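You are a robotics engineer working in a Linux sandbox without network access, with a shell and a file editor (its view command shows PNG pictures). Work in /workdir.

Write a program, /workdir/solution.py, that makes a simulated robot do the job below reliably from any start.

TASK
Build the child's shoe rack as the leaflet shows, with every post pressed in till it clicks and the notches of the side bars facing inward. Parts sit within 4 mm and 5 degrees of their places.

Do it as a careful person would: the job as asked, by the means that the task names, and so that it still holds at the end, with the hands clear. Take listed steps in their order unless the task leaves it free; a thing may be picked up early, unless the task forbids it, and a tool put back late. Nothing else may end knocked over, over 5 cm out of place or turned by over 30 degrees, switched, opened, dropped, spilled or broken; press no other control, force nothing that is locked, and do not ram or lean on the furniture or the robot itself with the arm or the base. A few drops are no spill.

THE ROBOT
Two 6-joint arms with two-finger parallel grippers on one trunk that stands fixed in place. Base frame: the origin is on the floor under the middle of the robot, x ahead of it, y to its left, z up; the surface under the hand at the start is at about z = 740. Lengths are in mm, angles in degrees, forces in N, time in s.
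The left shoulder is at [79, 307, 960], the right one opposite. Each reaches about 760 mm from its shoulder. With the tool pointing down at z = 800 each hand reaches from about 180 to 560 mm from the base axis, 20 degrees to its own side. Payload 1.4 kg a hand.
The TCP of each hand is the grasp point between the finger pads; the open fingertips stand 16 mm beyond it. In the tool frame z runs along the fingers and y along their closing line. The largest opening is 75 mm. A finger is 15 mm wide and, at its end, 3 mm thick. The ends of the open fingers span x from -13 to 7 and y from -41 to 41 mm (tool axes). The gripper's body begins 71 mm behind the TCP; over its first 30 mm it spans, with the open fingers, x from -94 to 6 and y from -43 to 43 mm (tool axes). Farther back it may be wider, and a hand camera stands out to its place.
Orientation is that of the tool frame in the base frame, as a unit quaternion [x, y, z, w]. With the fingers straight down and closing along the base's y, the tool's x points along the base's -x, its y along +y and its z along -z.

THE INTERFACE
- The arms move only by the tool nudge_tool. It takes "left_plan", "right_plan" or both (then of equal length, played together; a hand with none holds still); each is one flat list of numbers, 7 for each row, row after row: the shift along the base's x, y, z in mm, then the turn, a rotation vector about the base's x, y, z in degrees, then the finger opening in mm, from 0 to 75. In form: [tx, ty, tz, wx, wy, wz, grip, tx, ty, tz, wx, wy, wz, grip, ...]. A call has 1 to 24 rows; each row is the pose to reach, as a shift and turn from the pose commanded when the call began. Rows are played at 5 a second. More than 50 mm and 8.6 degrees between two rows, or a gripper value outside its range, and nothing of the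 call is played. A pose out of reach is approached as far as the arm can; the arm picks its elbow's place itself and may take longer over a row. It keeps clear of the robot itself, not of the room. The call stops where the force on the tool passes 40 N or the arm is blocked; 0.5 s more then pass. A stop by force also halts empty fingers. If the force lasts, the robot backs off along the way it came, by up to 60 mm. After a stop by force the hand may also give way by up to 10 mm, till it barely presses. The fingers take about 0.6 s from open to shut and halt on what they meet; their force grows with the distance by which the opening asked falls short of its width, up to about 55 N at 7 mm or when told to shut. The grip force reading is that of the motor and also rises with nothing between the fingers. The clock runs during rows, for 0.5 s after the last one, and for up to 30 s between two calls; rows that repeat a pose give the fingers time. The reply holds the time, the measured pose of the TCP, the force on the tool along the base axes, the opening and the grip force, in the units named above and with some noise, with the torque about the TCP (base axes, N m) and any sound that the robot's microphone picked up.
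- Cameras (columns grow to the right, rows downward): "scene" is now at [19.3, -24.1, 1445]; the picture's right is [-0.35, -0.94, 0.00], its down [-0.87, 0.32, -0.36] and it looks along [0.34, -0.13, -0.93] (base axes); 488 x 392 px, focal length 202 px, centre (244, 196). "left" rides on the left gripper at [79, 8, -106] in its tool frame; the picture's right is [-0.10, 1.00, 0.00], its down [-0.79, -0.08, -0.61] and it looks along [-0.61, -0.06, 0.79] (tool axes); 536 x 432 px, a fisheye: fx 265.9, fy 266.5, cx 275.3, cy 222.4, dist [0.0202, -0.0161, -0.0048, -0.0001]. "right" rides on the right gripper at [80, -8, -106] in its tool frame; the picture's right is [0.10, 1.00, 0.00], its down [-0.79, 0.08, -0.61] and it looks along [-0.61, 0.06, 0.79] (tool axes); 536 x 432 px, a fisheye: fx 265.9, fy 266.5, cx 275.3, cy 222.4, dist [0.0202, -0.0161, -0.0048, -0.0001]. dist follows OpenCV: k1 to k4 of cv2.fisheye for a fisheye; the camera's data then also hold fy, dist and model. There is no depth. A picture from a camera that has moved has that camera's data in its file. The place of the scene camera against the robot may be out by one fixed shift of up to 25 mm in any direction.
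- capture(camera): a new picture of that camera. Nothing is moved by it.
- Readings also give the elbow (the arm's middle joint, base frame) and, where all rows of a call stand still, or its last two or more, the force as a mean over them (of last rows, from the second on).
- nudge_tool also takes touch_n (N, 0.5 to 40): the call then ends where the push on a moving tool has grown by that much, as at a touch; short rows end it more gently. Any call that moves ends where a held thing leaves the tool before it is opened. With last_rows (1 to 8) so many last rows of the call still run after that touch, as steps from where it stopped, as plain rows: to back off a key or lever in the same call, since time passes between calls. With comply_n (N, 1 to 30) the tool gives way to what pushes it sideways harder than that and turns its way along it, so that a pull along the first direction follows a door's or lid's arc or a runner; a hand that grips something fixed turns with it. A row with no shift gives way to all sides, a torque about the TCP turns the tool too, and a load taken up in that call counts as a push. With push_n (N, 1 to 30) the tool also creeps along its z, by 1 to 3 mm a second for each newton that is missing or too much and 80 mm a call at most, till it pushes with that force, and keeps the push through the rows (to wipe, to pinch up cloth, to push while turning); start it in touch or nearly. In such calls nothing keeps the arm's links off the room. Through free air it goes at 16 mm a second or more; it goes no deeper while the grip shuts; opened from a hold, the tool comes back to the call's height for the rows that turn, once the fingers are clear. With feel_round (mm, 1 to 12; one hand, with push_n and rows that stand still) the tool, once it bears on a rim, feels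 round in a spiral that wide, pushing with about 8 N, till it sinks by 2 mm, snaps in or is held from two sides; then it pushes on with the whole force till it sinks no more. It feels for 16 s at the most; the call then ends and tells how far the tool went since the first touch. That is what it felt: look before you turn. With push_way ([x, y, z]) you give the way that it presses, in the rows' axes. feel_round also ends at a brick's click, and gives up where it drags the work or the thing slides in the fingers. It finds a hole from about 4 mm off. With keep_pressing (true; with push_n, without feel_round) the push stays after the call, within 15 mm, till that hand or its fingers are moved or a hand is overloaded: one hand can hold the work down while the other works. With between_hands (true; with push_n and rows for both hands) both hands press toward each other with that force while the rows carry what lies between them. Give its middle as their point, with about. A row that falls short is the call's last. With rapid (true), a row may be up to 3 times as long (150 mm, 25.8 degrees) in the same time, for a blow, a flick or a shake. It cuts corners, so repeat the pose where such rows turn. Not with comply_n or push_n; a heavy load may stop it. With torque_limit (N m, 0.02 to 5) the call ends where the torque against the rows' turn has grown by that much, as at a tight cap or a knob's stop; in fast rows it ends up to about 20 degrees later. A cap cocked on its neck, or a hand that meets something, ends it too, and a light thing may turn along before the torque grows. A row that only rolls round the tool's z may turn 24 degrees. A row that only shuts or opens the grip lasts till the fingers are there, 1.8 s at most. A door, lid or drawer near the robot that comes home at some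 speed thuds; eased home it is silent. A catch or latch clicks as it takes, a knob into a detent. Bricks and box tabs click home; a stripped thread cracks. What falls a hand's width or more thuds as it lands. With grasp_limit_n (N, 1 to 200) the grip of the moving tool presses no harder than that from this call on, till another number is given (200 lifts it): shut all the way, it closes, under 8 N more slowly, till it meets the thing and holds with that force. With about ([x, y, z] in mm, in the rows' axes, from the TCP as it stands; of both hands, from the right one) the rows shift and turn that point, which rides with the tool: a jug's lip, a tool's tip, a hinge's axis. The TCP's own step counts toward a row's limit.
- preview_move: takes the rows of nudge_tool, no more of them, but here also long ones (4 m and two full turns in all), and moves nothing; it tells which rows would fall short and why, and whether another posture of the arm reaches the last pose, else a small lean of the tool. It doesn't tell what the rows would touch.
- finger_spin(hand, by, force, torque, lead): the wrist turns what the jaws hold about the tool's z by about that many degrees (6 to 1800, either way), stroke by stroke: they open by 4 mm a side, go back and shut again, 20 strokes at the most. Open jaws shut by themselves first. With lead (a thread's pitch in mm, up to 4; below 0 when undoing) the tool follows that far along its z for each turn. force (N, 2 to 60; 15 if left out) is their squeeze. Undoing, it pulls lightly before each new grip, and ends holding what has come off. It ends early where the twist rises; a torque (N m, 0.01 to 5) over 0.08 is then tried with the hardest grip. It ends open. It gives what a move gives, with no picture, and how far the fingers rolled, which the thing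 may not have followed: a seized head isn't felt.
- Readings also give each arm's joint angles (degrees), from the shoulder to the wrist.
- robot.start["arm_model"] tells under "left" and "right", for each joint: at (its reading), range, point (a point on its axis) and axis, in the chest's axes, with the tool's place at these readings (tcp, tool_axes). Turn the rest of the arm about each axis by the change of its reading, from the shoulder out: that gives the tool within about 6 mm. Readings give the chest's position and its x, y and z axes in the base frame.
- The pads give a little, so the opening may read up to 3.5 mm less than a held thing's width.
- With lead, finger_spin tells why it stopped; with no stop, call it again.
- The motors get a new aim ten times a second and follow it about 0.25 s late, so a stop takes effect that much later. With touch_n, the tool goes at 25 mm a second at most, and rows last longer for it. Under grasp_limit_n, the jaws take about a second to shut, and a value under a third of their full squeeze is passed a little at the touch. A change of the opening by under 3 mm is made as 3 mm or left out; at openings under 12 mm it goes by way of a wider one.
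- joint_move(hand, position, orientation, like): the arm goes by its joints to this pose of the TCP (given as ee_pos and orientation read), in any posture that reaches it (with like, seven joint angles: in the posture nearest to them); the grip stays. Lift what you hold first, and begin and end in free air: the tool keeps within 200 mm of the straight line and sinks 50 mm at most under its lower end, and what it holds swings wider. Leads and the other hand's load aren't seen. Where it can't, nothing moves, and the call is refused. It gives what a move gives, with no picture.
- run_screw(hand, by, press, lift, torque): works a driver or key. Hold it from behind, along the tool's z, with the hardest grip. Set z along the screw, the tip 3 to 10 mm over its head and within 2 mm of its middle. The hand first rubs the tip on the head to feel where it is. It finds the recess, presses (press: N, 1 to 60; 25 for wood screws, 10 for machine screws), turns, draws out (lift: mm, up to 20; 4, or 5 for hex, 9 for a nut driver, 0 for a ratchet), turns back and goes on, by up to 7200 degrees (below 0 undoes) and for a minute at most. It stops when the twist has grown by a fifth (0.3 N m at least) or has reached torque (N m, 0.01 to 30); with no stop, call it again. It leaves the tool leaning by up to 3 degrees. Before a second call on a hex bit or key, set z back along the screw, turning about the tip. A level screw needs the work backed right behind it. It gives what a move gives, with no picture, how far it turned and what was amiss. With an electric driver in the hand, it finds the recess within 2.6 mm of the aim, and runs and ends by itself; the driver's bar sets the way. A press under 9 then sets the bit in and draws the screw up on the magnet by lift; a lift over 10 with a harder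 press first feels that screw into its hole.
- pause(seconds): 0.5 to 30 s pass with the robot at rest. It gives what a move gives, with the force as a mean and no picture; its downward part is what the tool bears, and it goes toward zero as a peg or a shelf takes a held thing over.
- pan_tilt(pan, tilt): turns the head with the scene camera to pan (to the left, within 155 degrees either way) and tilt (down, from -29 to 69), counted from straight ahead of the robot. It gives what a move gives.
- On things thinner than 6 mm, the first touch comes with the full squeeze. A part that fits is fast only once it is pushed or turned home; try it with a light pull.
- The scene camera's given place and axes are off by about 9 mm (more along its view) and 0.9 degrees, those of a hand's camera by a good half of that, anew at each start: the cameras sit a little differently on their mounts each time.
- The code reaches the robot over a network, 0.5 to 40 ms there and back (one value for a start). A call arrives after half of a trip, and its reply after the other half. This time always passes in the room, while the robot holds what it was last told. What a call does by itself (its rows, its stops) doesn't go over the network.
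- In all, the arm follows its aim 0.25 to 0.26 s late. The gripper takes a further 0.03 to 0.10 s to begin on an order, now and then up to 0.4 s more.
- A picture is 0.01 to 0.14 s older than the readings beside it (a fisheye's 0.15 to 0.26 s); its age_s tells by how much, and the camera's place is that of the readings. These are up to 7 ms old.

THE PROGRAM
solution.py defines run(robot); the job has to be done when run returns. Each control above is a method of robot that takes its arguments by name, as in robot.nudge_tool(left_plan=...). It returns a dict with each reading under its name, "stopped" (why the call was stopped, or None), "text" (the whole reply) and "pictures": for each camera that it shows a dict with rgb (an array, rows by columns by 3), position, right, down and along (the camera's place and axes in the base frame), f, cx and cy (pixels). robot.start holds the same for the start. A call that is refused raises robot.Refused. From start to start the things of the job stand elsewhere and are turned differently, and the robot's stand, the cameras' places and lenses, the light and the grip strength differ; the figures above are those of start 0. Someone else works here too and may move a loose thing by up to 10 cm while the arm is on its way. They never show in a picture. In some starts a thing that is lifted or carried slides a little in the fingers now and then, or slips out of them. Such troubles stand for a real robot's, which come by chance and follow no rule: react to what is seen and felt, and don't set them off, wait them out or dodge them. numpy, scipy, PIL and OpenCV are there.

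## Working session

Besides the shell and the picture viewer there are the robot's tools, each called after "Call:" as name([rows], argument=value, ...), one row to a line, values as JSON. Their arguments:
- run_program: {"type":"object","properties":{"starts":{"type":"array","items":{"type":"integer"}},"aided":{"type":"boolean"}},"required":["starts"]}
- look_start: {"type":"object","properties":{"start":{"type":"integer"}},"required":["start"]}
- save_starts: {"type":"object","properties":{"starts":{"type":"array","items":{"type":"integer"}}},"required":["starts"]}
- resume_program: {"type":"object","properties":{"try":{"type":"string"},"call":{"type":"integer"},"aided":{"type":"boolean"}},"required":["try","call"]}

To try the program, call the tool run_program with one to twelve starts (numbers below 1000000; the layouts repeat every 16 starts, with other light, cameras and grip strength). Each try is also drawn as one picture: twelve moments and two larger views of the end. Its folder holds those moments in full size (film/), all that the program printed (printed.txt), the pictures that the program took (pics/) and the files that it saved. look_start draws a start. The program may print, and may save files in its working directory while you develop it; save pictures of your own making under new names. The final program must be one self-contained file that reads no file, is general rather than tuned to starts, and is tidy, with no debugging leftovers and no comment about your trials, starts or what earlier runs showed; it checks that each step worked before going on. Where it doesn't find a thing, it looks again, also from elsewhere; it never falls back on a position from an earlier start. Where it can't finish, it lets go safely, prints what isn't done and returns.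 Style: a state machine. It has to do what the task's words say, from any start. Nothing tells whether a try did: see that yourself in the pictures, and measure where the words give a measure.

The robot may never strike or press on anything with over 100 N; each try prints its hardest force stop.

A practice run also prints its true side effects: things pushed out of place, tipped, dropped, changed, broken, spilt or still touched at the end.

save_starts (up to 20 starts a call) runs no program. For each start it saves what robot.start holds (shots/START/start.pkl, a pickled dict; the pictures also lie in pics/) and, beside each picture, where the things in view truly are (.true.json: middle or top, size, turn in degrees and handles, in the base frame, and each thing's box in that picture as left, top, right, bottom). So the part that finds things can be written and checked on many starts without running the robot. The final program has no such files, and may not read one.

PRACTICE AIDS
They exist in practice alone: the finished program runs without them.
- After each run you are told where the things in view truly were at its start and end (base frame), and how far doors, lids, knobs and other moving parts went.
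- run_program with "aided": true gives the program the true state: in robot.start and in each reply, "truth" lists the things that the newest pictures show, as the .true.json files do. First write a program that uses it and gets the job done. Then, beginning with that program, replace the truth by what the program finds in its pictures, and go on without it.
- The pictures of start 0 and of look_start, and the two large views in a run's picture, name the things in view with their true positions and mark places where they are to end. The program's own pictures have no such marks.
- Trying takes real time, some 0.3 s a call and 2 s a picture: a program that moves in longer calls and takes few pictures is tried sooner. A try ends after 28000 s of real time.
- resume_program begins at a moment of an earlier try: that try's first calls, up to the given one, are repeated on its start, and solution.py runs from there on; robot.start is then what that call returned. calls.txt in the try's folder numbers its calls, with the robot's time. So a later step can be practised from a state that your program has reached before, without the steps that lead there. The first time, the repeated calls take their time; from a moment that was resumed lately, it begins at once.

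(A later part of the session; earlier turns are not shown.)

```bash
cd /workdir/dev; cat > t5.py <<'E'
import pickle,glob
from shp0 import *
LL=pickle.load(open(sorted(glob.glob('../runs/*'))[-1]+'/log.pkl','rb'))
L=[(e,LL[i-1]) for i,e in enumerate(LL) if e['kind']=='pic']
st=pickle.load(open('../shots/4/start.pkl','rb')); h='left'; k=Kin(st,h)
S=pose(rot('z',-98),[447,-34,740]); par=dict(a=155.8,b=72.5,r=12.5,z0=7,ew=9,ez0=4.5,ez1=19.5,sw=11.5,sp=32.1,sz0=11.5,sz1=17.5); sh=shelf2(**par)
for j in range(5):
    E=L[13*j:13*j+13]
    v=View(E[0][0]['pic']); coarse(v,sh,S); fit_cam(v,sh,S); Q=lambda e:np.radians(np.array(e['r'][h+'_joint angles'])[J])
    q0=Q(E[0][0]); T0=v.T; F0=k.fk(q0); G0=v.given; W=T0@inv(G0); 
    for e,mv in E:
        v=View(e['pic']); q=Q(e); qq=q.copy()
        cam=lambda qq: W@k.fk(qq)@inv(F0)@G0
        for reach in(4,3,2):
            v.T=cam(qq); idx,m,n=meas2(v,sh,S,reach); P=apply(S,lines(sh,(inv(S)@v.T)[:3,3])[0][idx])
            f=lambda qq:((v.pix(apply(inv(cam(qq)),P))-m)*n).sum(1)
            for it in range(3):
                r=f(qq); a=(f(qq+np.eye(6)[j]*1e-4)-r)/1e-4; w=1/(1+r*r); qq[j]-=(a*w)@r/((a*w)@a)
        print(e['tag'],'cmd %.2f read %.2f true %.2f  read-true %.2f cmd-read %.2f'%tuple(np.degrees([mv['qc'][j]-q0[j],q[j]-q0[j],qq[j]-q0[j],q[j]-qq[j],mv['qc'][j]-q[j]])),'%.2f'%np.median(abs(r)),np.degrees(q-q0))
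E
python3 t5.py
```

```text
j0 -2.0 cmd -0.40 read 0.00 true -0.03  read-true 0.03 cmd-read -0.40 0.22 [0. 0. 0. 0. 0. 0.]
j0 2.0 cmd 1.60 read 1.10 true 0.90  read-true 0.20 cmd-read 0.50 0.62 [ 1.1  0.  -0.1  0.  -0.1 -0.1]
j0 1.5 cmd 1.35 read 1.10 true 0.92  read-true 0.18 cmd-read 0.25 0.60 [ 1.1  0.  -0.1  0.  -0.1 -0.1]
j0 1.2 cmd 1.20 read 1.00 true 0.93  read-true 0.07 cmd-read 0.20 0.59 [ 1.   0.  -0.1  0.  -0.1 -0.1]
j0 1.0 cmd 1.10 read 1.00 true 0.94  read-true 0.06 cmd-read 0.10 0.60 [ 1.   0.  -0.1  0.  -0.1 -0.1]
j0 0.8 cmd 1.00 read 0.90 true 0.72  read-true 0.18 cmd-read 0.10 0.44 [ 0.9  0.   0.   0.  -0.1 -0.1]
j0 0.5 cmd 0.85 read 0.90 true 0.73  read-true 0.17 cmd-read -0.05 0.46 [ 0.9  0.   0.   0.  -0.1 -0.1]
j0 0.0 cmd 0.60 read 0.80 true 0.72  read-true 0.08 cmd-read -0.20 0.46 [ 0.8  0.   0.   0.  -0.1  0. ]
j0 -0.5 cmd 0.35 read 0.80 true 0.70  read-true 0.10 cmd-read -0.45 0.49 [ 0.8  0.   0.   0.  -0.1 -0.1]
j0 -1.0 cmd 0.10 read 0.40 true 0.36  read-true 0.04 cmd-read -0.30 0.42 [ 0.4  0.   0.   0.  -0.1 -0.1]
j0 0.0 cmd 0.60 read 0.50 true 0.36  read-true 0.14 cmd-read 0.10 0.43 [ 0.5  0.   0.   0.  -0.1 -0.1]
j0 0.5 cmd 0.85 read 0.60 true 0.37  read-true 0.23 cmd-read 0.25 0.46 [ 0.6  0.   0.   0.  -0.1  0. ]
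j0 1.0 cmd 1.10 read 0.80 true 0.39  read-true 0.41 cmd-read 0.30 0.48 [ 0.8  0.   0.   0.  -0.1 -0.1]
j1 -2.0 cmd -1.60 read 0.00 true -0.02  read-true 0.02 cmd-read -1.60 0.22 [0. 0. 0. 0. 0. 0.]
j1 2.0 cmd 4.80 read 3.70 true 3.23  read-true 0.47 cmd-read 1.10 0.41 [-0.1  3.7  0.2  0.  -0.1  0. ]
j1 1.5 cmd 4.00 read 3.70 true 3.25  read-true 0.45 cmd-read 0.30 0.40 [-0.1  3.7  0.2  0.  -0.1  0. ]
j1 1.2 cmd 3.52 read 3.70 true 3.25  read-true 0.45 cmd-read -0.18 0.40 [-0.1  3.7  0.2  0.  -0.1 -0.1]
j1 1.0 cmd 3.20 read 3.60 true 3.31  read-true 0.29 cmd-read -0.40 0.44 [-0.2  3.6  0.2  0.  -0.1 -0.1]
j1 0.8 cmd 2.88 read 3.60 true 3.29  read-true 0.31 cmd-read -0.72 0.42 [-0.2  3.6  0.2  0.  -0.1 -0.1]
j1 0.5 cmd 2.40 read 3.60 true 3.28  read-true 0.32 cmd-read -1.20 0.43 [-0.2  3.6  0.2  0.  -0.1 -0.1]
j1 0.0 cmd 1.60 read 3.50 true 3.20  read-true 0.30 cmd-read -1.90 0.41 [-0.1  3.5  0.2  0.  -0.1  0. ]
j1 -0.5 cmd 0.80 read 3.10 true 2.91  read-true 0.19 cmd-read -2.30 0.39 [-0.1  3.1  0.1  0.   0.   0. ]
j1 -1.0 cmd -0.00 read 2.20 true 2.07  read-true 0.13 cmd-read -2.20 0.33 [-0.1  2.2  0.1  0.  -0.1  0. ]
j1 0.0 cmd 1.60 read 2.30 true 2.06  read-true 0.24 cmd-read -0.70 0.32 [-0.1  2.3  0.1  0.  -0.1  0. ]
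j1 0.5 cmd 2.40 read 2.30 true 1.94  read-true 0.36 cmd-read 0.10 0.37 [-0.1  2.3  0.2  0.  -0.1  0. ]
j1 1.0 cmd 3.20 read 2.30 true 1.97  read-true 0.33 cmd-read 0.90 0.38 [-0.1  2.3  0.2  0.  -0.1  0. ]
j2 -2.0 cmd -2.30 read 0.00 true -0.02  read-true 0.02 cmd-read -2.30 0.24 [0. 0. 0. 0. 0. 0.]
j2 2.0 cmd 3.70 read 4.00 true 3.69  read-true 0.31 cmd-read -0.30 0.48 [ 0.1 -0.1  4.   0.   0.   0.1]
j2 1.5 cmd 2.95 read 3.90 true 3.60  read-true 0.30 cmd-read -0.95 0.45 [0.1 0.  3.9 0.  0.  0.1]
j2 1.2 cmd 2.50 read 3.90 true 3.56  read-true 0.34 cmd-read -1.40 0.43 [0.1 0.  3.9 0.  0.  0.1]
j2 1.0 cmd 2.20 read 3.20 true 3.02  read-true 0.18 cmd-read -1.00 0.52 [0.  0.  3.2 0.  0.  0.1]
j2 0.8 cmd 1.90 read 3.20 true 2.92  read-true 0.28 cmd-read -1.30 0.51 [0.1 0.  3.2 0.  0.  0.1]
j2 0.5 cmd 1.45 read 2.40 true 2.15  read-true 0.25 cmd-read -0.95 0.45 [0.1 0.  2.4 0.  0.  0.1]
j2 0.0 cmd 0.70 read 2.20 true 1.99  read-true 0.21 cmd-read -1.50 0.43 [0.  0.  2.2 0.  0.  0.1]
j2 -0.5 cmd -0.05 read 1.20 true 1.05  read-true 0.15 cmd-read -1.25 0.42 [0.1 0.  1.2 0.  0.  0.1]
j2 -1.0 cmd -0.80 read 0.10 true 0.02  read-true 0.08 cmd-read -0.90 0.30 [0.1 0.  0.1 0.  0.1 0. ]
j2 0.0 cmd 0.70 read 0.20 true 0.00  read-true 0.20 cmd-read 0.50 0.36 [0.1 0.  0.2 0.  0.  0. ]
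j2 0.5 cmd 1.45 read 0.30 true 0.09  read-true 0.21 cmd-read 1.15 0.39 [0.1 0.  0.3 0.  0.  0. ]
j2 1.0 cmd 2.20 read 1.40 true 1.16  read-true 0.24 cmd-read 0.80 0.39 [0.1 0.  1.4 0.  0.  0.1]
j3 -2.0 cmd -1.30 read 0.00 true -0.02  read-true 0.02 cmd-read -1.30 0.27 [0. 0. 0. 0. 0. 0.]
j3 2.0 cmd 4.70 read 3.60 true 3.51  read-true 0.09 cmd-read 1.10 0.39 [ 0.   0.  -0.1  3.6  0.  -0.1]
j3 1.5 cmd 3.95 read 3.60 true 3.50  read-true 0.10 cmd-read 0.35 0.42 [ 0.   0.  -0.1  3.6  0.  -0.1]
j3 1.2 cmd 3.50 read 3.60 true 3.51  read-true 0.09 cmd-read -0.10 0.32 [-0.1  0.  -0.1  3.6  0.  -0.1]
j3 1.0 cmd 3.20 read 3.60 true 3.62  read-true -0.02 cmd-read -0.40 0.30 [-0.1  0.  -0.2  3.6  0.  -0.1]
j3 0.8 cmd 2.90 read 3.60 true 3.56  read-true 0.04 cmd-read -0.70 0.45 [ 0.   0.  -0.2  3.6  0.  -0.1]
j3 0.5 cmd 2.45 read 3.60 true 3.58  read-true 0.02 cmd-read -1.15 0.29 [-0.1  0.  -0.2  3.6  0.  -0.1]
j3 0.0 cmd 1.70 read 3.20 true 3.22  read-true -0.02 cmd-read -1.50 0.31 [-0.1  0.  -0.2  3.2  0.  -0.1]
j3 -0.5 cmd 0.95 read 2.80 true 2.74  read-true 0.06 cmd-read -1.85 0.38 [ 0.   0.  -0.2  2.8  0.   0. ]
j3 -1.0 cmd 0.20 read 1.90 true 1.98  read-true -0.08 cmd-read -1.70 0.31 [-0.1  0.  -0.2  1.9  0.  -0.1]
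j3 0.0 cmd 1.70 read 2.00 true 1.93  read-true 0.07 cmd-read -0.30 0.30 [-0.1  0.  -0.2  2.   0.   0. ]
j3 0.5 cmd 2.45 read 2.00 true 1.93  read-true 0.07 cmd-read 0.45 0.34 [-0.1  0.  -0.2  2.   0.  -0.1]
j3 1.0 cmd 3.20 read 2.30 true 2.14  read-true 0.16 cmd-read 0.90 0.39 [ 0.   0.  -0.2  2.3  0.  -0.1]
j4 -2.0 cmd -0.90 read 0.00 true 0.03  read-true -0.03 cmd-read -0.90 0.27 [0. 0. 0. 0. 0. 0.]
j4 2.0 cmd 3.50 read 2.50 true 2.21  read-true 0.29 cmd-read 1.00 0.33 [ 0.1  0.  -0.1  0.1  2.5  0.1]
j4 1.5 cmd 2.95 read 2.40 true 2.24  read-true 0.16 cmd-read 0.55 0.41 [0.1 0.  0.  0.  2.4 0. ]
j4 1.2 cmd 2.62 read 2.40 true 2.29  read-true 0.11 cmd-read 0.22 0.34 [ 0.   0.1 -0.1  0.1  2.4  0. ]
j4 1.0 cmd 2.40 read 2.30 true 2.26  read-true 0.04 cmd-read 0.10 0.40 [0.1 0.  0.  0.  2.3 0. ]
j4 0.8 cmd 2.18 read 2.30 true 2.53  read-true -0.23 cmd-read -0.12 0.36 [0.1 0.  0.  0.1 2.3 0.1]
j4 0.5 cmd 1.85 read 2.20 true 2.47  read-true -0.27 cmd-read -0.35 0.38 [ 0.1  0.1 -0.1  0.1  2.2  0.1]
j4 0.0 cmd 1.30 read 2.20 true 2.24  read-true -0.04 cmd-read -0.90 0.41 [0.1 0.  0.  0.  2.2 0. ]
j4 -0.5 cmd 0.75 read 1.70 true 1.67  read-true 0.03 cmd-read -0.95 0.30 [0.  0.  0.  0.  1.7 0. ]
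j4 -1.0 cmd 0.20 read 1.40 true 1.34  read-true 0.06 cmd-read -1.20 0.28 [0.  0.  0.  0.  1.4 0.1]
j4 0.0 cmd 1.30 read 1.50 true 1.47  read-true 0.03 cmd-read -0.20 0.34 [0.1 0.  0.  0.  1.5 0. ]
j4 0.5 cmd 1.85 read 1.50 true 1.31  read-true 0.19 cmd-read 0.35 0.29 [0.  0.  0.  0.  1.5 0. ]
j4 1.0 cmd 2.40 read 1.70 true 1.44  read-true 0.26 cmd-read 0.70 0.30 [0.1 0.  0.  0.  1.7 0. ]
```

```bash
cd /workdir/dev; cat > t6.py <<'E'
import pickle,cv2,sys
sys.path.insert(0,'..')
from mont import mont
from shp0 import *
L=[e for e in pickle.load(open('../runs/005_start4/log.pkl','rb')) if e['kind']=='pic']
def bar(col='teal',r=12.5,h=40,w0=-9,w1=9,wall=-6,z0=8,z1=34,zf=20,p=42,nw=8,e=61,hc=30,rz=8,zb=0):
    ys=[-e,-p-nw,-p+nw,-nw,nw,p-nw,p+nw,e]
    bx=[[w0,w1,-e,e,z0,zf],[w0,wall,-e,e,zf,z1]]+[[wall,w1,ys[i],ys[i+1],zf,z1] for i in(0,2,4,6)]
    if col=='teal': return Shape(col,bx,[[0,y,zb,h,r] for y in(-72.5,72.5)],step=3.03)
    return Shape(col,bx,[[0,y,zb,hc,r] for y in(-72.5,72.5)],[[0,y,hc,r,rz] for y in(-72.5,72.5)],step=3.03)
def draw3(v,shape,T,s=4):
    C=inv(T)@v.T; eye=C[:3,3]; P,D=shape.edges(eye); d=np.linalg.norm(P-eye,axis=1); P=P[shape.cast(eye,unit(P-eye))>d-.5]
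    uv=v.project(apply(T,P)); img=cv2.resize((255*(v.rgb/255)**.8)[:,:,::-1].astype(np.uint8),None,fx=s,fy=s,interpolation=cv2.INTER_CUBIC)
    for u in (uv+.5)*s-.5: cv2.circle(img,tuple(np.round(u*16).astype(int)),16,(255,0,255),-1,cv2.LINE_AA,4)
    lo=np.maximum(uv.min(0)-6,0).astype(int)*s; hi=(uv.max(0)+6).astype(int)*s
    o=img[lo[1]:hi[1],lo[0]:hi[0]]
    return o if o.shape[1]>o.shape[0] else np.ascontiguousarray(np.rot90(o))
if __name__=='__main__':
  A=pose(rot('z',83),[388,208,740]);B=pose(rot('z',153),[379,434,740]);C=pose(rot('z',-93),[421,300,740])
  out=[]
  for col,lst,par,free in [('teal',[(12,A),(13,A),(14,A),(15,A),(16,B),(17,B),(12,B),(16,A)],dict(r=12.5,w0=-9,w1=9,z0=8,z1=34,zf=20,p=42,nw=8,zb=0),None),('orange',[(12,C),(15,C),(16,C),(13,C)],dict(r=12.5,w0=-9,w1=9,z0=8,z1=34,zf=20,p=42,nw=8,hc=30,rz=8),None)]:
    obs=[]
    for i,T in lst:
        v=View(L[i]['pic']); v.T=v.T@pose(expm(np.radians([.6,1.8,-2.8])),[0,0,-6]); sc=coarse(v,bar(col),T); obs.append((v,T))
    if col=='teal': obs=obs[:7]
    else: obs=obs[:3]
    par=bundle(lambda **k:bar(col,**k),par,list(par),obs,(8,6,4,3,3,2,2,2))
    out+=[draw3(obs[i][0],bar(col,**par),obs[i][1]) for i in ((0,1,2,3,4,5) if col=='teal' else (0,1))]
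  mont(out,'../v/a.png',2,1)
E
python3 t6.py
```

```text
Traceback (most recent call last):
  File "/workdir/dev/t6.py", line 24, in <module>
    v=View(L[i]['pic']); v.T=v.T@pose(expm(np.radians([.6,1.8,-2.8])),[0,0,-6]); sc=coarse(v,bar(col),T); obs.append((v,T))
                                                                                    ~~~~~~^^^^^^^^^^^^^^
  File "/workdir/dev/trk0.py", line 91, in coarse
    sc=(sample(S,U-3*n)-sample(S,U+3*n)).mean(1); k=sc.argmax()
        ~~~~~~^^^^^^^^^
  File "/workdir/dev/trk0.py", line 56, in sample
    return cv2.remap(img,uv[...,0],uv[...,1],cv2.INTER_LINEAR,borderMode=cv2.BORDER_REPLICATE).reshape(sh+img.shape[2:])
           ~~~~~~~~~^^^^^^^^^^^^^^^^^^^^^^^^^^^^^^^^^^^^^^^^^^^^^^^^^^^^^^^^^^^^^^^^^^^^^^^^^^
cv2.error: OpenCV(4.12.0) /io/opencv/modules/imgproc/src/imgwarp.cpp:1703: error: (-215:Assertion failed) !_map1.empty() in function 'remap'
```

View /workdir/v/a.png

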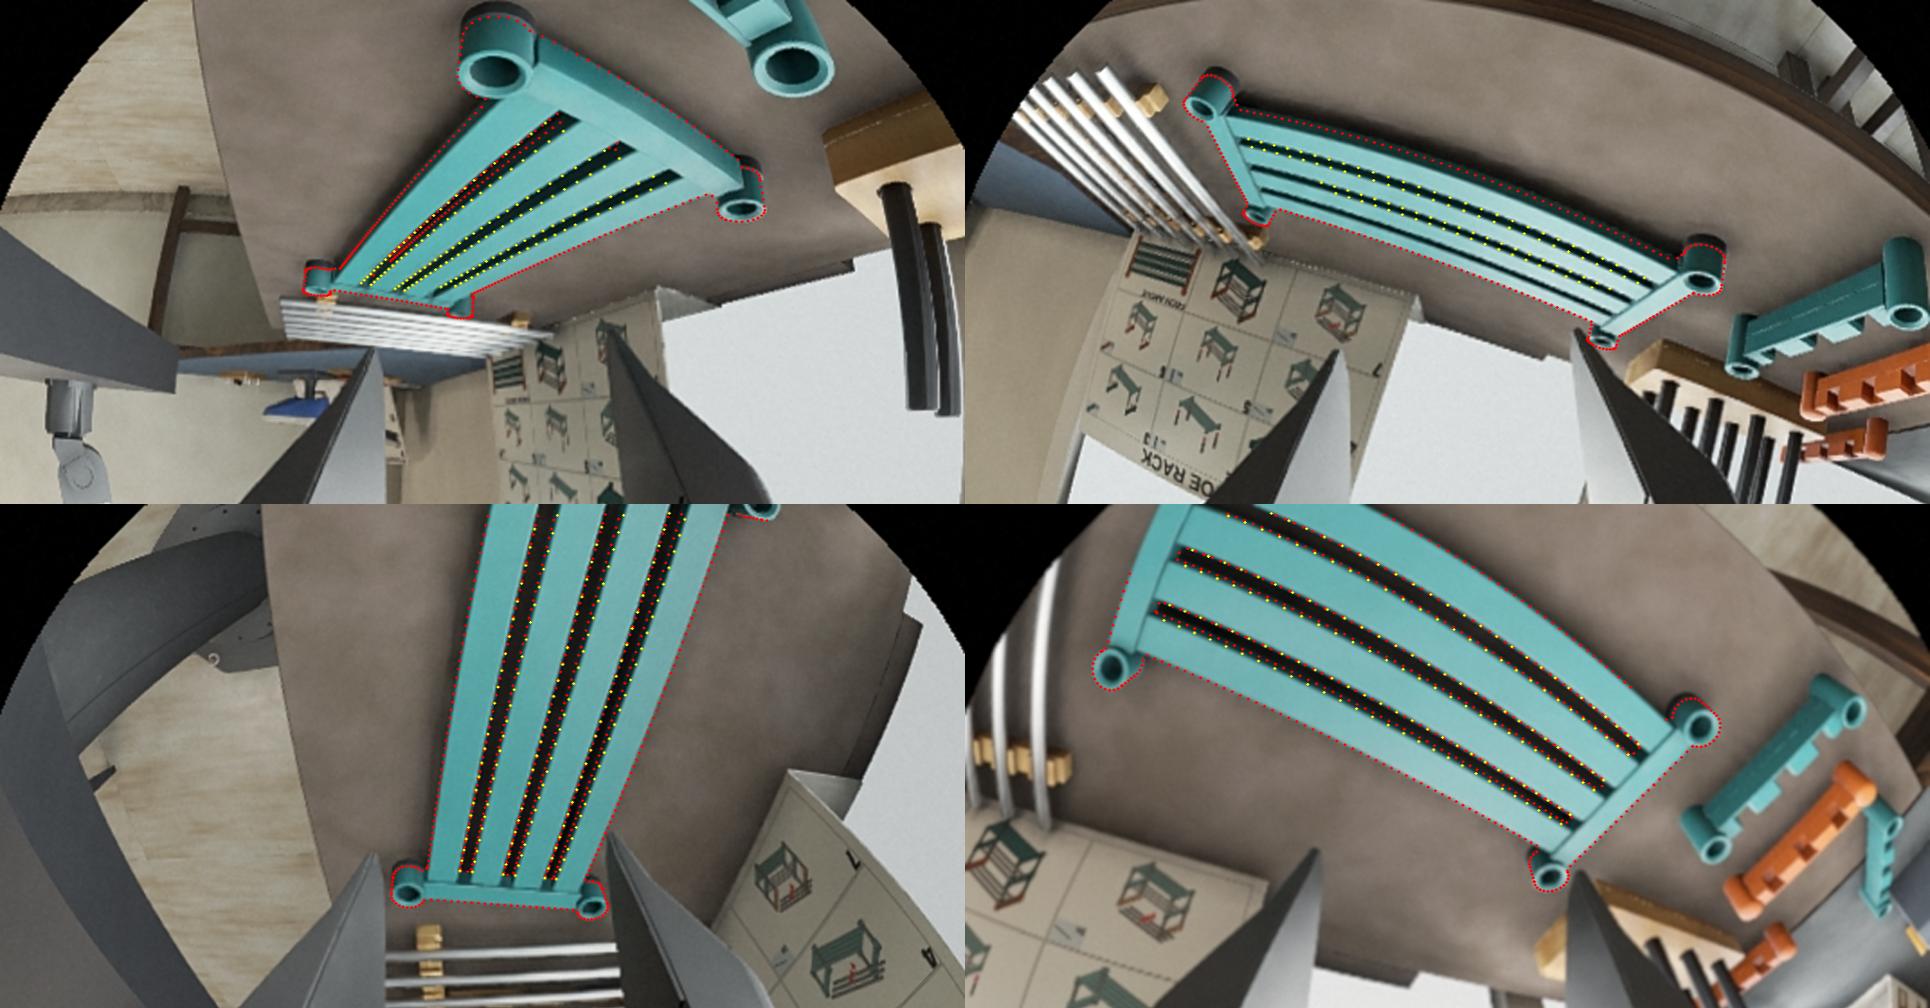

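```bash
cd /workdir/dev; sed -i 's/,(12,B),(16,A)\]/,(12,B)]/' t6.py; python3 t6.py | tail -22 | cut -c1-200 | sed -n '9,11p;20,22p'
```

```text
[0.08 0.1  0.13 0.12 0.17 0.15 0.16]
8 {'r': 12.75, 'w0': -9.24, 'w1': 9.5, 'z0': 7.09, 'z1': 33.47, 'zf': 18.75, 'p': 41.0, 'nw': 7.14, 'hc': 31.43, 'rz': 8.42}
6 {'r': 12.92, 'w0': -9.49, 'w1': 9.53, 'z0': 7.97, 'z1': 33.56, 'zf': 18.38, 'p': 40.59, 'nw': 6.94, 'hc': 31.58, 'rz': 8.74}
```

View /workdir/v/a.png

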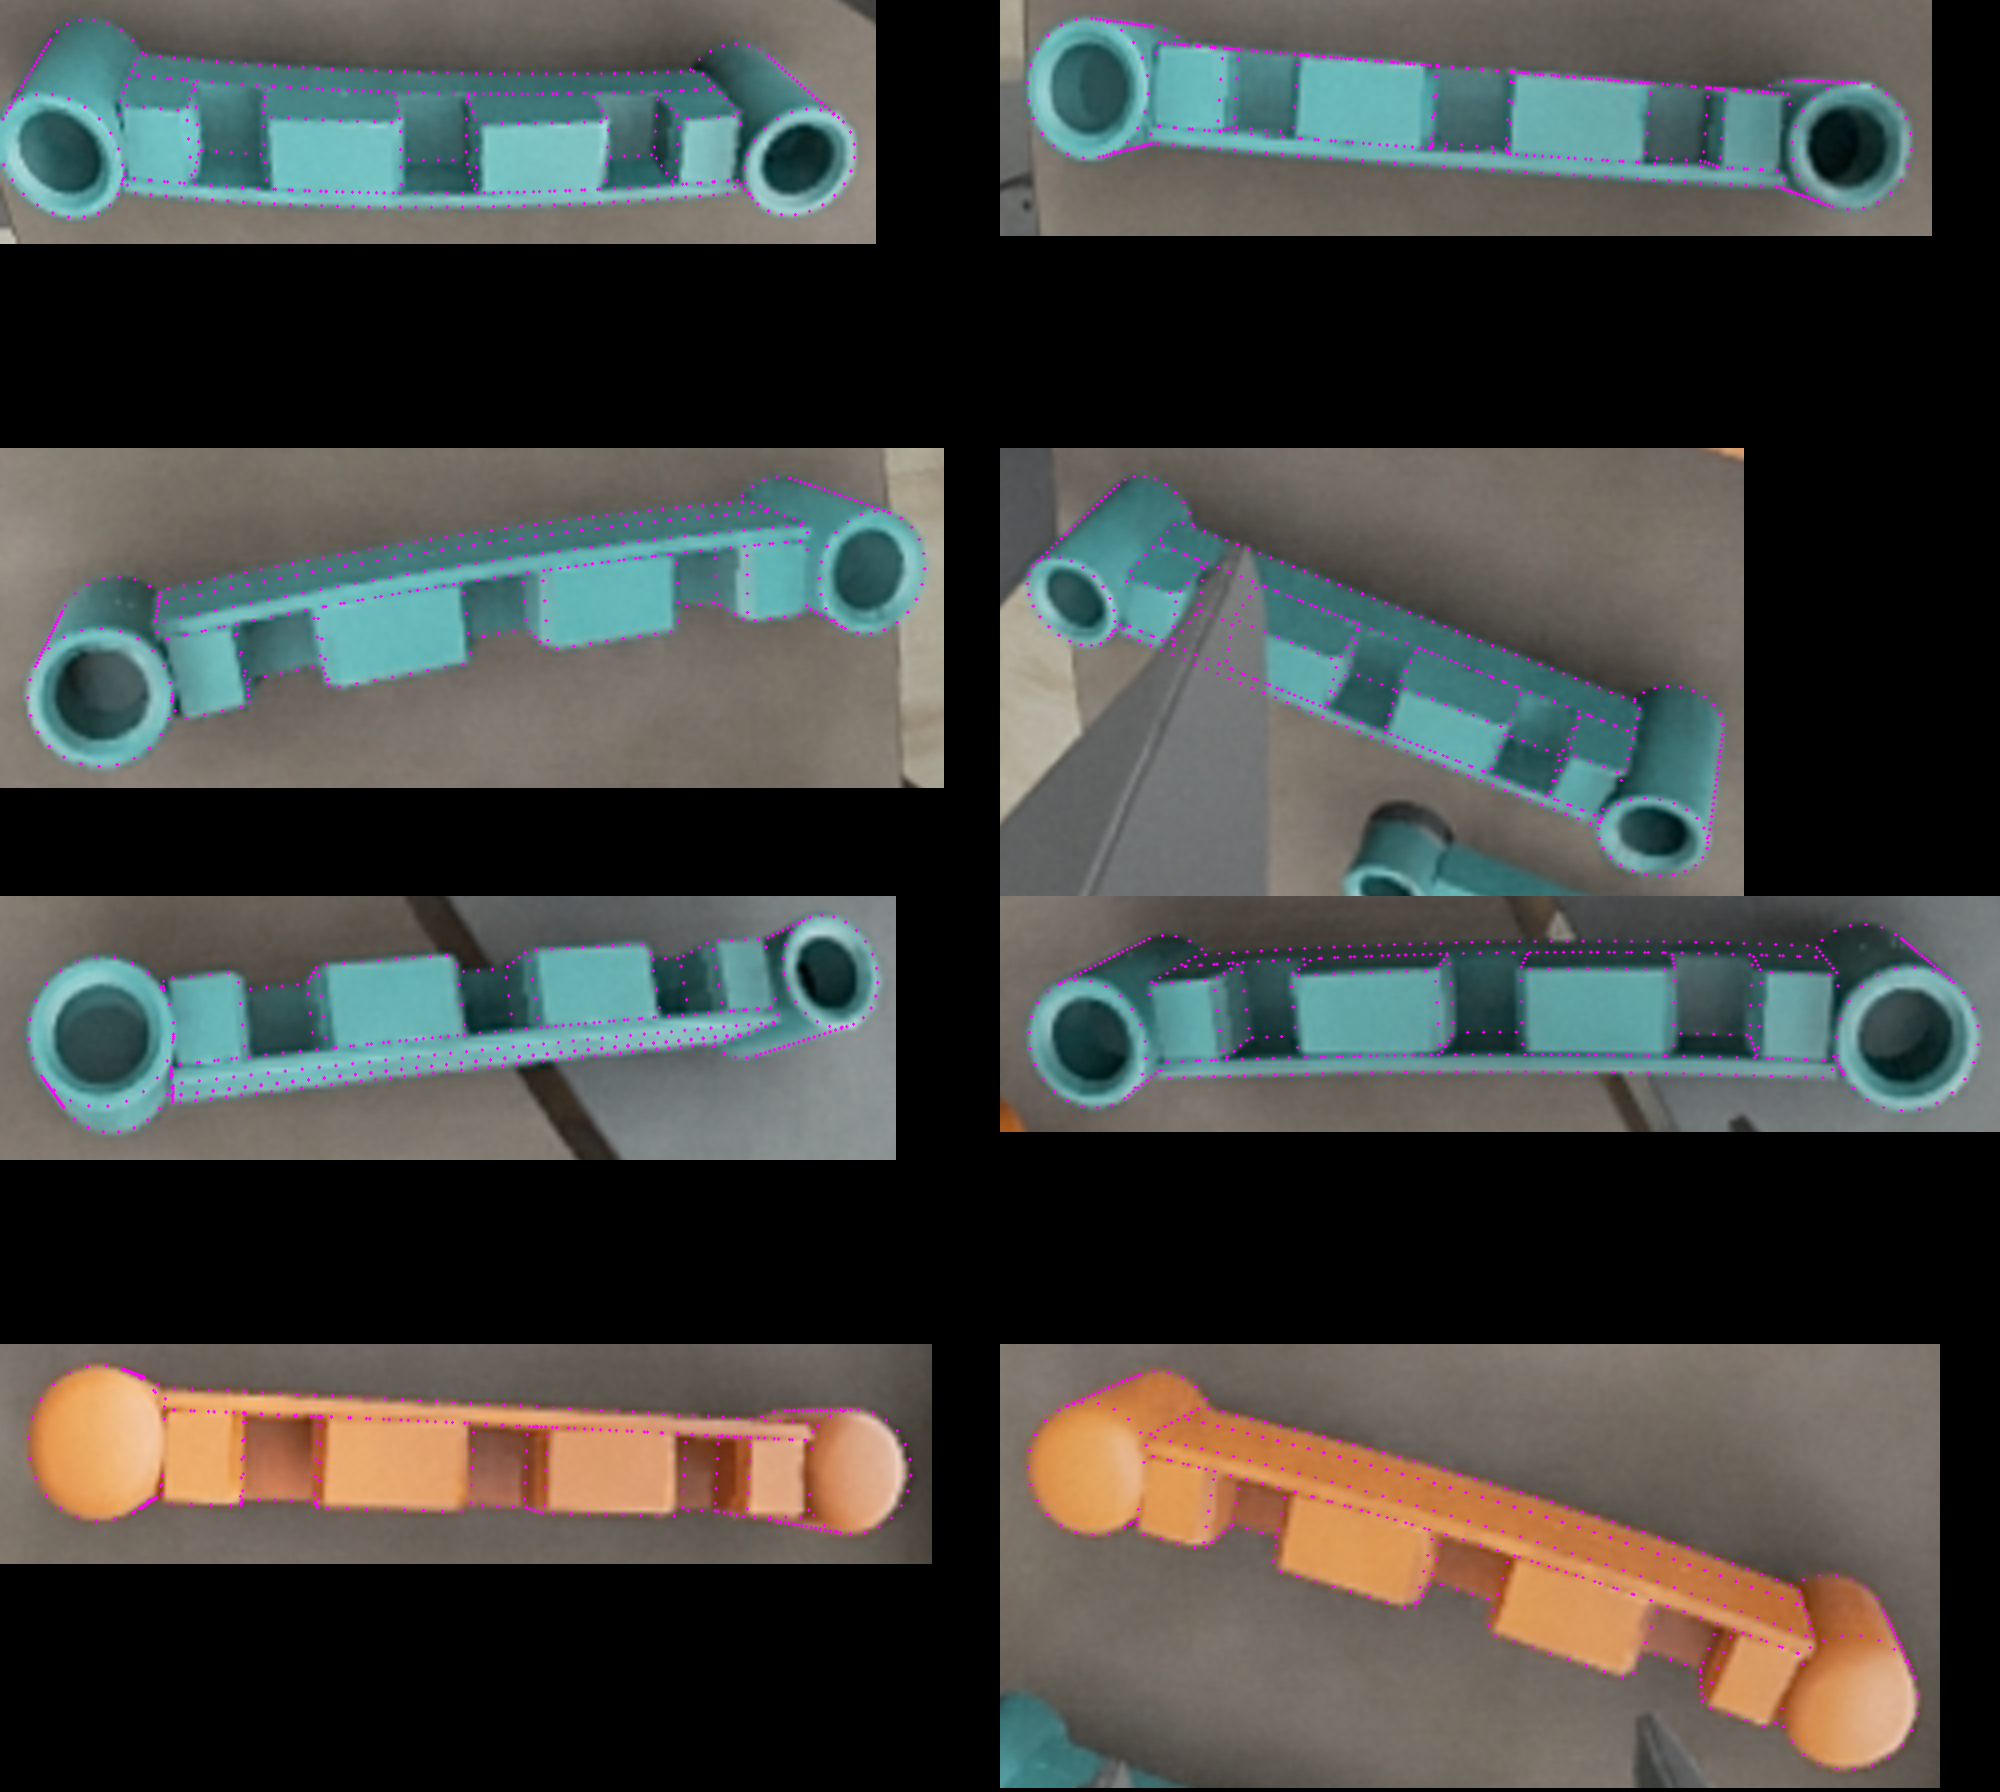

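```bash
cd /workdir/dev; python3 t6.py | grep '^2' | sed -n '3p;6p'; cat > t7.py <<'E'
import pickle,cv2,sys
sys.path.insert(0,'..')
from mont import mont
from shp0 import *
from t6 import draw3
import shp0
L=[e for e in pickle.load(open('../runs/005_start4/log.pkl','rb')) if e['kind']=='pic']
def posts(r=8,top=126,z=30): return Shape('black',[],[[x,y,z,top,r] for x in(-25,25) for y in(-75,-25,25,75)],step=6.03)
def block(a=45,b=95,z=30): return Shape('wood',[[-a,a,-b,b,0,z]],step=4.03)
def rails(r=6): return Shape('light',[],[[-18,y,-160,160,r] for y in(-100,-60,-20,20,60,100)],step=8.03)
def holder(c=110,w=8,b=120,z=12,sw=12,sz=4): return Shape('wood',[[x-w,x+w,-b,b,0,z] for x in(-c,c)]+[[-c,c,-sw,sw,0,sz]],step=4.03)
def d4(v,items,s=3):
    img=cv2.resize((255*(v.rgb/255)**.8)[:,:,::-1].astype(np.uint8),None,fx=s,fy=s,interpolation=cv2.INTER_CUBIC); U=[]
    for shape,T in items:
        C=inv(T)@v.T; eye=C[:3,3]; P,D=shape.edges(eye); d=np.linalg.norm(P-eye,axis=1); P=P[shape.cast(eye,unit(P-eye))>d-.5]
        uv=v.project(apply(T,P)); U.append(uv)
        for u in (uv+.5)*s-.5: cv2.circle(img,tuple(np.round(u*16).astype(int)),16,(255,0,255),-1,cv2.LINE_AA,4)
    uv=np.vstack(U); lo=np.maximum(uv.min(0)-16,0).astype(int)*s; hi=(uv.max(0)+16).astype(int)*s
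    return img[lo[1]:hi[1],lo[0]:hi[0]]
if __name__=='__main__':
    Bk=pose(np.eye(3),[591,261,740]); obs=[]
    for i in (18,19,20):
        v=View(L[i]['pic']); v.T=v.T@pose(expm(np.radians([.6,1.8,-2.8])),[0,0,-6]); coarse(v,block(),Bk); obs.append((v,Bk))
    par=dict(r=8,z=30); par=bundle(posts,par,['r','z'],obs,(8,6,4,3,3,2,2,2))
    out=[d4(v,[(posts(**par),Bk),(block(z=par['z']),Bk)]) for v,_ in obs[:2]]
    H=pose(np.eye(3),[475,-359,740]); Hr=H@pose(rot('y',90),[0,0,0]); obs=[]
    for i in (33,34,35):
        v=View(L[i]['pic']); v.T=v.T@pose(expm(np.radians([2.5,.5,-1.5])),[0,0,4]); coarse(v,holder(),H); obs.append((v,Hr))
    par=bundle(rails,dict(r=6),['r'],obs,(8,6,4,3,3,2,2,2))
    out+=[d4(v,[(rails(),Hr),(holder(),H)],2) for v,_ in obs[1:]]
    mont(out,'../v/a.png',2,1)
E
python3 t7.py | grep -v '^[3468]'
```

```text
2 {'r': 12.41, 'w0': -9.18, 'w1': 9.13, 'z0': 8.54, 'z1': 33.72, 'zf': 19.29, 'p': 40.52, 'nw': 7.28, 'zb': 0.27}
2 {'r': 12.93, 'w0': -9.56, 'w1': 9.48, 'z0': 8.21, 'z1': 33.67, 'zf': 18.36, 'p': 40.49, 'nw': 6.77, 'hc': 31.51, 'rz': 8.75}
2 {'r': 7.53, 'z': 31.77}
2 {'r': 7.54, 'z': 31.86}
2 {'r': 7.54, 'z': 31.85}
[0.38 0.3  0.24]
2 {'r': 3.66}
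2 {'r': 3.66}
2 {'r': 3.66}
[0.32 0.43 0.4 ]
```

View /workdir/v/a.png

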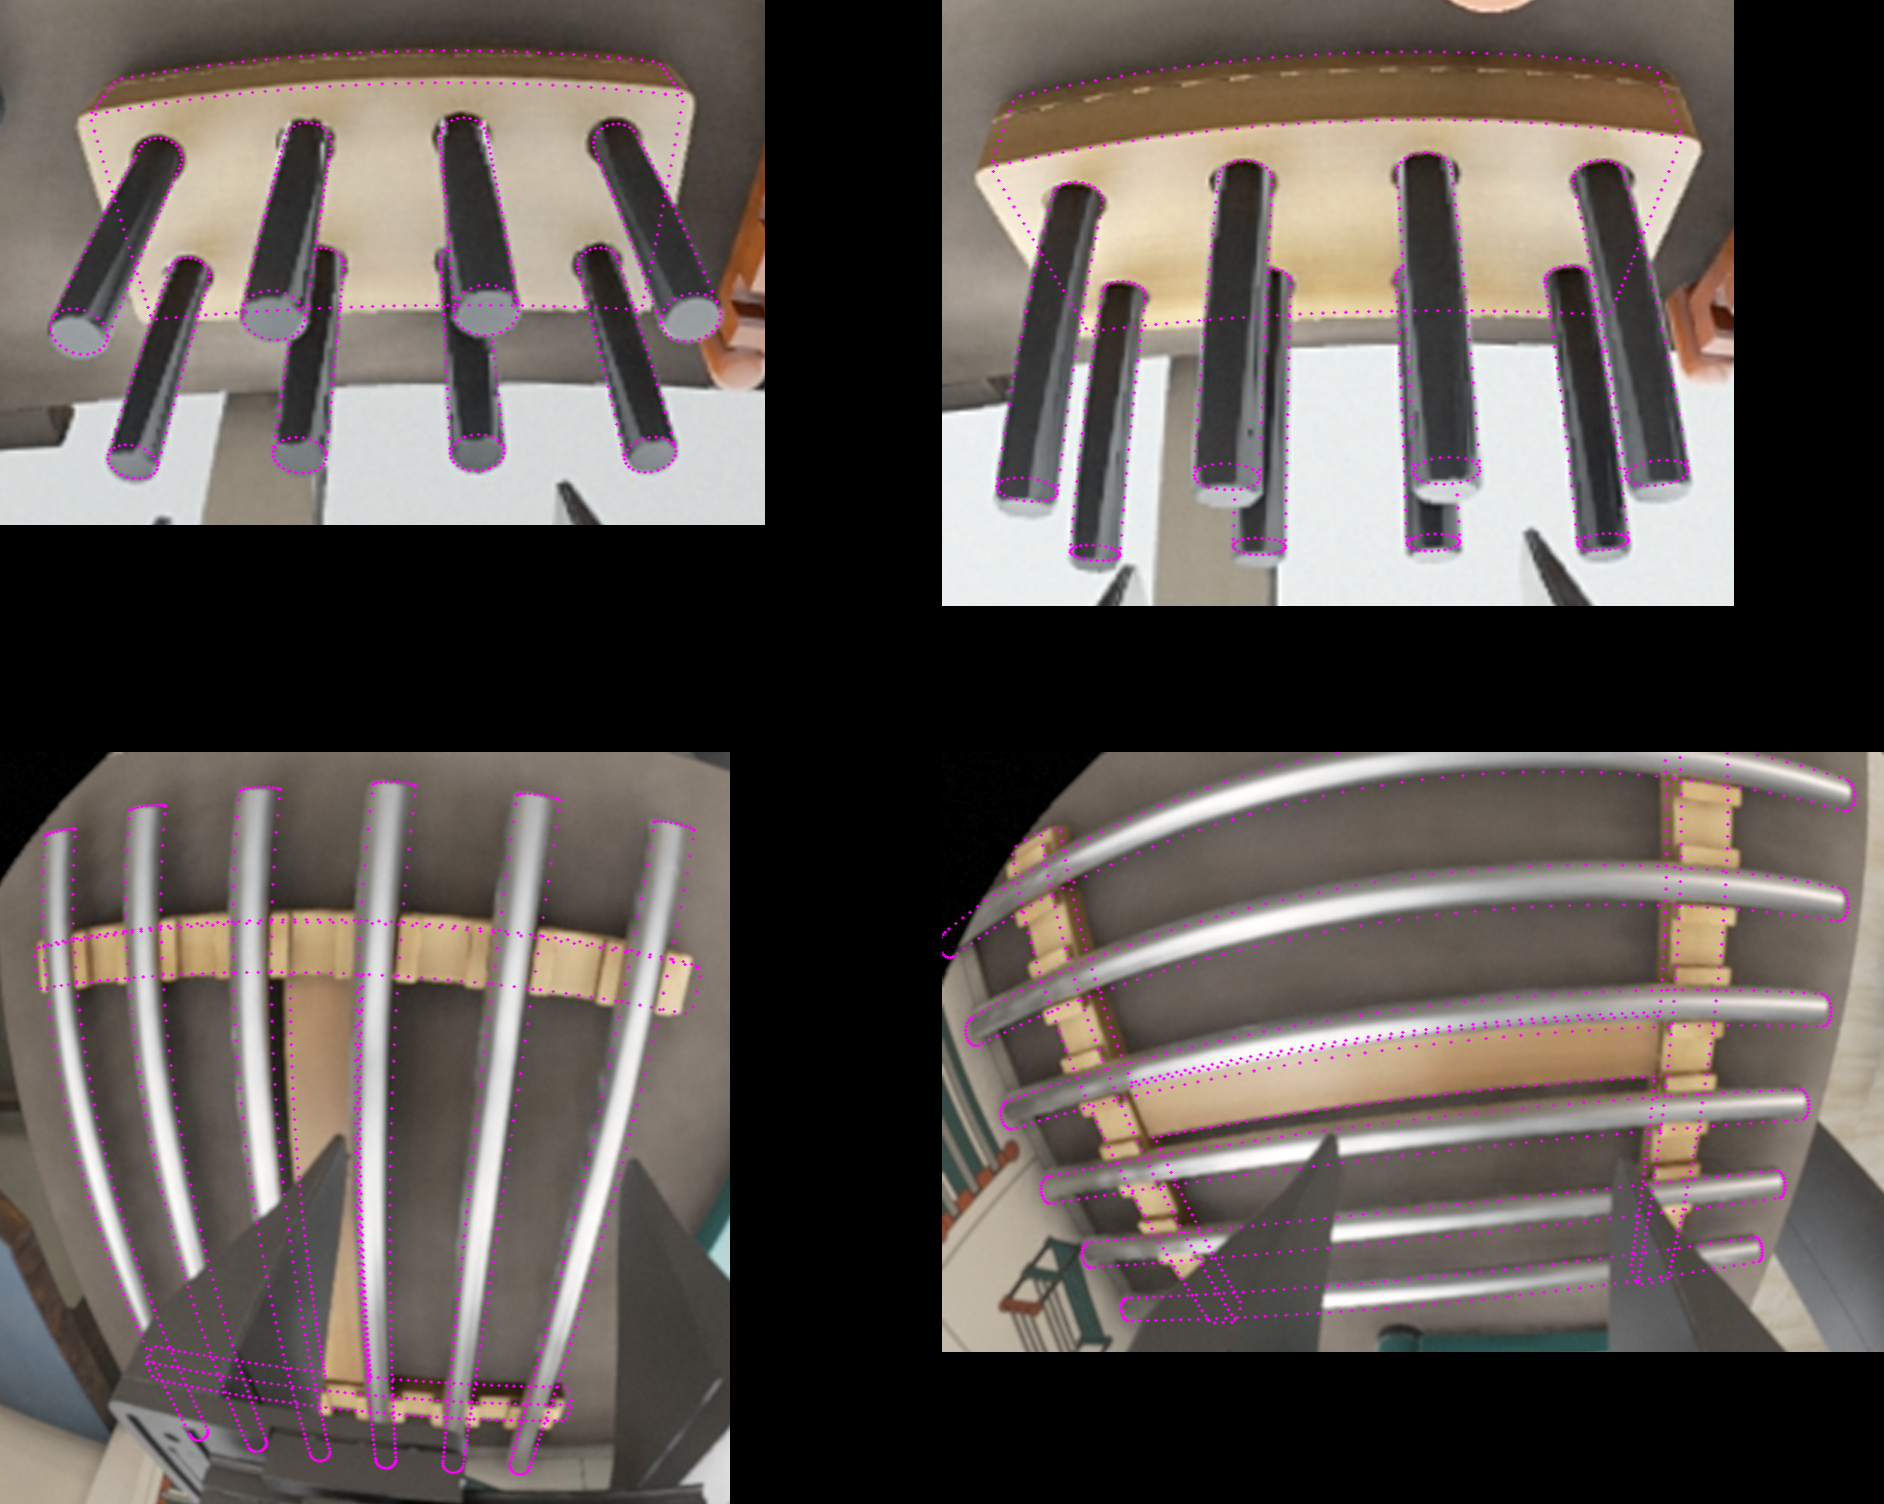

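```bash
cd /workdir; cat > solution.py <<'E'
import sys; sys.path.insert(0,'/workdir/dev')
from base0 import *
def run(robot):
    b=B(robot)
    b.go('right',tool([400,-300,1000]))
    for h,y in(('left',300),('right',-150)):
        T=tool([520,y,1100],0 if h=='left' else 15,85); b.go(h,T)
        for g in(75,50,25,0):
            b.go(h,T,g=g,hold=4); b.cap(h,'fing')
    b.go('right',tool([400,-60,1080],70,75),g=75)
    for T in [tool([440,200,980],0,0,0),tool([440,200,980],0,0,90),tool([440,200,980],0,0,-90),tool([480,200,1020],0,45,0)]:
        b.go('left',T,g=40); b.cap('right','body')
    b.save()
E
```

```text
(no output)
```

Call:
run_program(starts=[4])

```text
start 4: the program ran to its end; ended at 53 s after 41 calls; force stops 0; side effects: none; picture: runs/007_start4/film.png
truly, at the start (base frame, mm): bottom shelf middle [447.0, -34.0, 753.0], turned -98.0 degrees; middle side bar middle [379.0, 434.0, 760.0], turned 153.0 degrees; middle side bar middle [388.0, 208.0, 760.0], turned 83.0 degrees; rack rail middle [475.0, -259.0, 758.0], turned 0.0 degrees; rack rail middle [475.0, -299.0, 758.0], turned 0.0 degrees; rack rail middle [475.0, -339.0, 758.0], turned 0.0 degrees; top side bar middle [421.0, 300.0, 759.0], turned -93.0 degrees; top side bar middle [590.0, 407.0, 759.0], turned -93.0 degrees; rack rail middle [475.0, -379.0, 758.0], turned 0.0 degrees; rack rail middle [475.0, -419.0, 758.0], turned 0.0 degrees; rack rail middle [475.0, -459.0, 758.0], turned 0.0 degrees; rack post middle [566.0, 336.0, 807.0], turned -90.0 degrees; rack post middle [566.0, 286.0, 807.0], turned -90.0 degrees; rack post middle [566.0, 236.0, 807.0], turned -90.0 degrees; rack post middle [566.0, 186.0, 807.0], turned -90.0 degrees;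 rack post middle [616.0, 336.0, 807.0], turned -90.0 degrees
truly, at the end (base frame, mm): bottom shelf middle [447.0, -34.0, 753.0], turned -98.0 degrees; middle side bar middle [379.0, 434.0, 760.0], turned 153.0 degrees; middle side bar middle [388.0, 208.0, 760.0], turned 83.0 degrees; rack rail middle [475.0, -259.0, 758.0], turned 0.0 degrees; rack rail middle [475.0, -299.0, 758.0], turned 0.0 degrees; rack rail middle [475.0, -339.0, 758.0], turned 0.0 degrees; top side bar middle [421.0, 300.0, 759.0], turned -93.0 degrees; top side bar middle [590.0, 407.0, 759.0], turned -93.0 degrees; rack rail middle [475.0, -379.0, 758.0], turned 0.0 degrees; rack rail middle [475.0, -419.0, 758.0], turned 0.0 degrees; rack rail middle [475.0, -459.0, 758.0], turned 0.0 degrees; rack post middle [566.0, 336.0, 807.0], turned -90.0 degrees; rack post middle [566.0, 286.0, 807.0], turned -90.0 degrees; rack post middle [566.0, 236.0, 807.0], turned -90.0 degrees; rack post middle [566.0, 186.0, 807.0], turned -90.0 degrees; rack post middle [616.0, 336.0, 807.0], turned -90.0 degrees
 right p [ 399.6 -302.1 1004. ] dp [-0.4 -2.1  4. ] dq [ 0.11 -1.73  1.41 -1.38  1.11  1.01] F [-6.6, 0.3, -3.5] g 74.9  
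 left p [ 516.9  300.4 1105.7] dp [-3.1  0.4  5.7] dq [-0.52 -0.94 -0.7   1.84 -1.42 -1.1 ] F [0.7, 1.1, 2.3] g 74.9  
 left p [ 517.7  300.6 1107.8] dp [-2.3  0.6  7.8] dq [-0.52 -0.94 -0.7   1.24 -1.22 -0.9 ] F [0.2, 1.1, 1.6] g 74.9  
 left p [ 517.7  300.7 1107.3] dp [-2.3  0.7  7.3] dq [-0.42 -0.84 -0.6   1.24 -1.12 -0.7 ] F [-1.0, 1.0, 2.2] g 49.9  
 left p [ 517.7  300.6 1106.8] dp [-2.3  0.6  6.8] dq [-0.42 -0.84 -0.6   1.14 -1.12 -0.7 ] F [0.4, 1.2, 2.1] g 25.0  
 left p [ 517.4  301.  1106.4] dp [-2.6  1.   6.4] dq [-0.32 -0.84 -0.5   1.14 -0.72 -0.7 ] F [-0.3, 0.1, 1.0] g 0.0  
 right p [ 520.7 -150.5 1103.1] dp [ 0.7 -0.5  3.1] dq [-0.49 -0.04 -1.13  1.75 -0.97  1.  ] F [1.8, -0.2, 2.7] g 74.9  
 right p [ 521.1 -150.4 1104.2] dp [ 1.1 -0.4  4.2] dq [-0.49 -0.04 -1.13  1.25 -0.87  0.9 ] F [2.6, 0.1, 2.5] g 74.9  
 right p [ 520.9 -150.5 1103.6] dp [ 0.9 -0.5  3.6] dq [-0.49 -0.04 -1.03  1.25 -0.87  0.7 ] F [1.8, 0.9, 1.9] g 49.9  
 right p [ 520.8 -150.3 1103.2] dp [ 0.8 -0.3  3.2] dq [-0.39 -0.04 -1.03  1.25 -0.87  0.7 ] F [1.6, -0.8, 2.0] g 25.0  
 right p [ 520.7 -150.  1102.9] dp [0.7 0.  2.9] dq [-0.39 -0.04 -0.93  1.25 -0.87  0.7 ] F [1.4, 0.2, 1.7] g 0.0  
 right p [ 401.5  -64.5 1075.6] dp [ 1.5 -4.5 -4.4] dq [-0.33 -0.85  2.2  -2.4   1.53  1.31] F [-2.7, -1.7, -3.5] g 74.9  
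 left p [442.1 207.3 981.8] dp [2.1 7.3 1.8] dq [-0.48 -2.88  4.02 -1.7   1.3  -1.18] F [-6.6, 2.2, -3.7] g 40.0  
 left p [436.5 201.2 970.7] dp [-3.5  1.2 -9.3] dq [ 0.39  1.2   0.1   0.51  1.2  -1.41] F [6.5, -1.5, 2.2] g 40.0  
 left p [436.8 206.3 970.2] dp [-3.2  6.3 -9.8] dq [-0.68  0.97  0.96  0.08  0.4   1.98] F [7.3, -2.8, 1.8] g 40.0  
 left p [438.7 206.6 971.2] dp [-1.3  6.6 -8.8] dq [-0.76  1.35  0.06  0.6   0.3   0.95] F [6.5, -1.6, 2.4] g 40.0  
 left p [ 479.8  201.  1011. ] dp [-0.2  1.  -9. ] dq [-0.5   0.83  0.49 -0.14 -1.33 -1.28] F [4.4, -0.6, 1.9] g 40.0
```

```bash
cd /workdir/dev; python3 - <<'E'
import pickle,glob,sys
sys.path.insert(0,'..')
from mont import mont
L=[e for e in pickle.load(open(sorted(glob.glob('../runs/*'))[-1]+'/log.pkl','rb')) if e['kind']=='pic']
mont([L[i]['pic']['rgb'][150:400,100:460,::-1] for i in range(4)],'../v/a.png',2,2.5)
mont([L[i]['pic']['rgb'][::-1,::-1,::-1] for i in range(8,12)],'../v/b.png',2,1.5)
E
```

```text
(no output)
```

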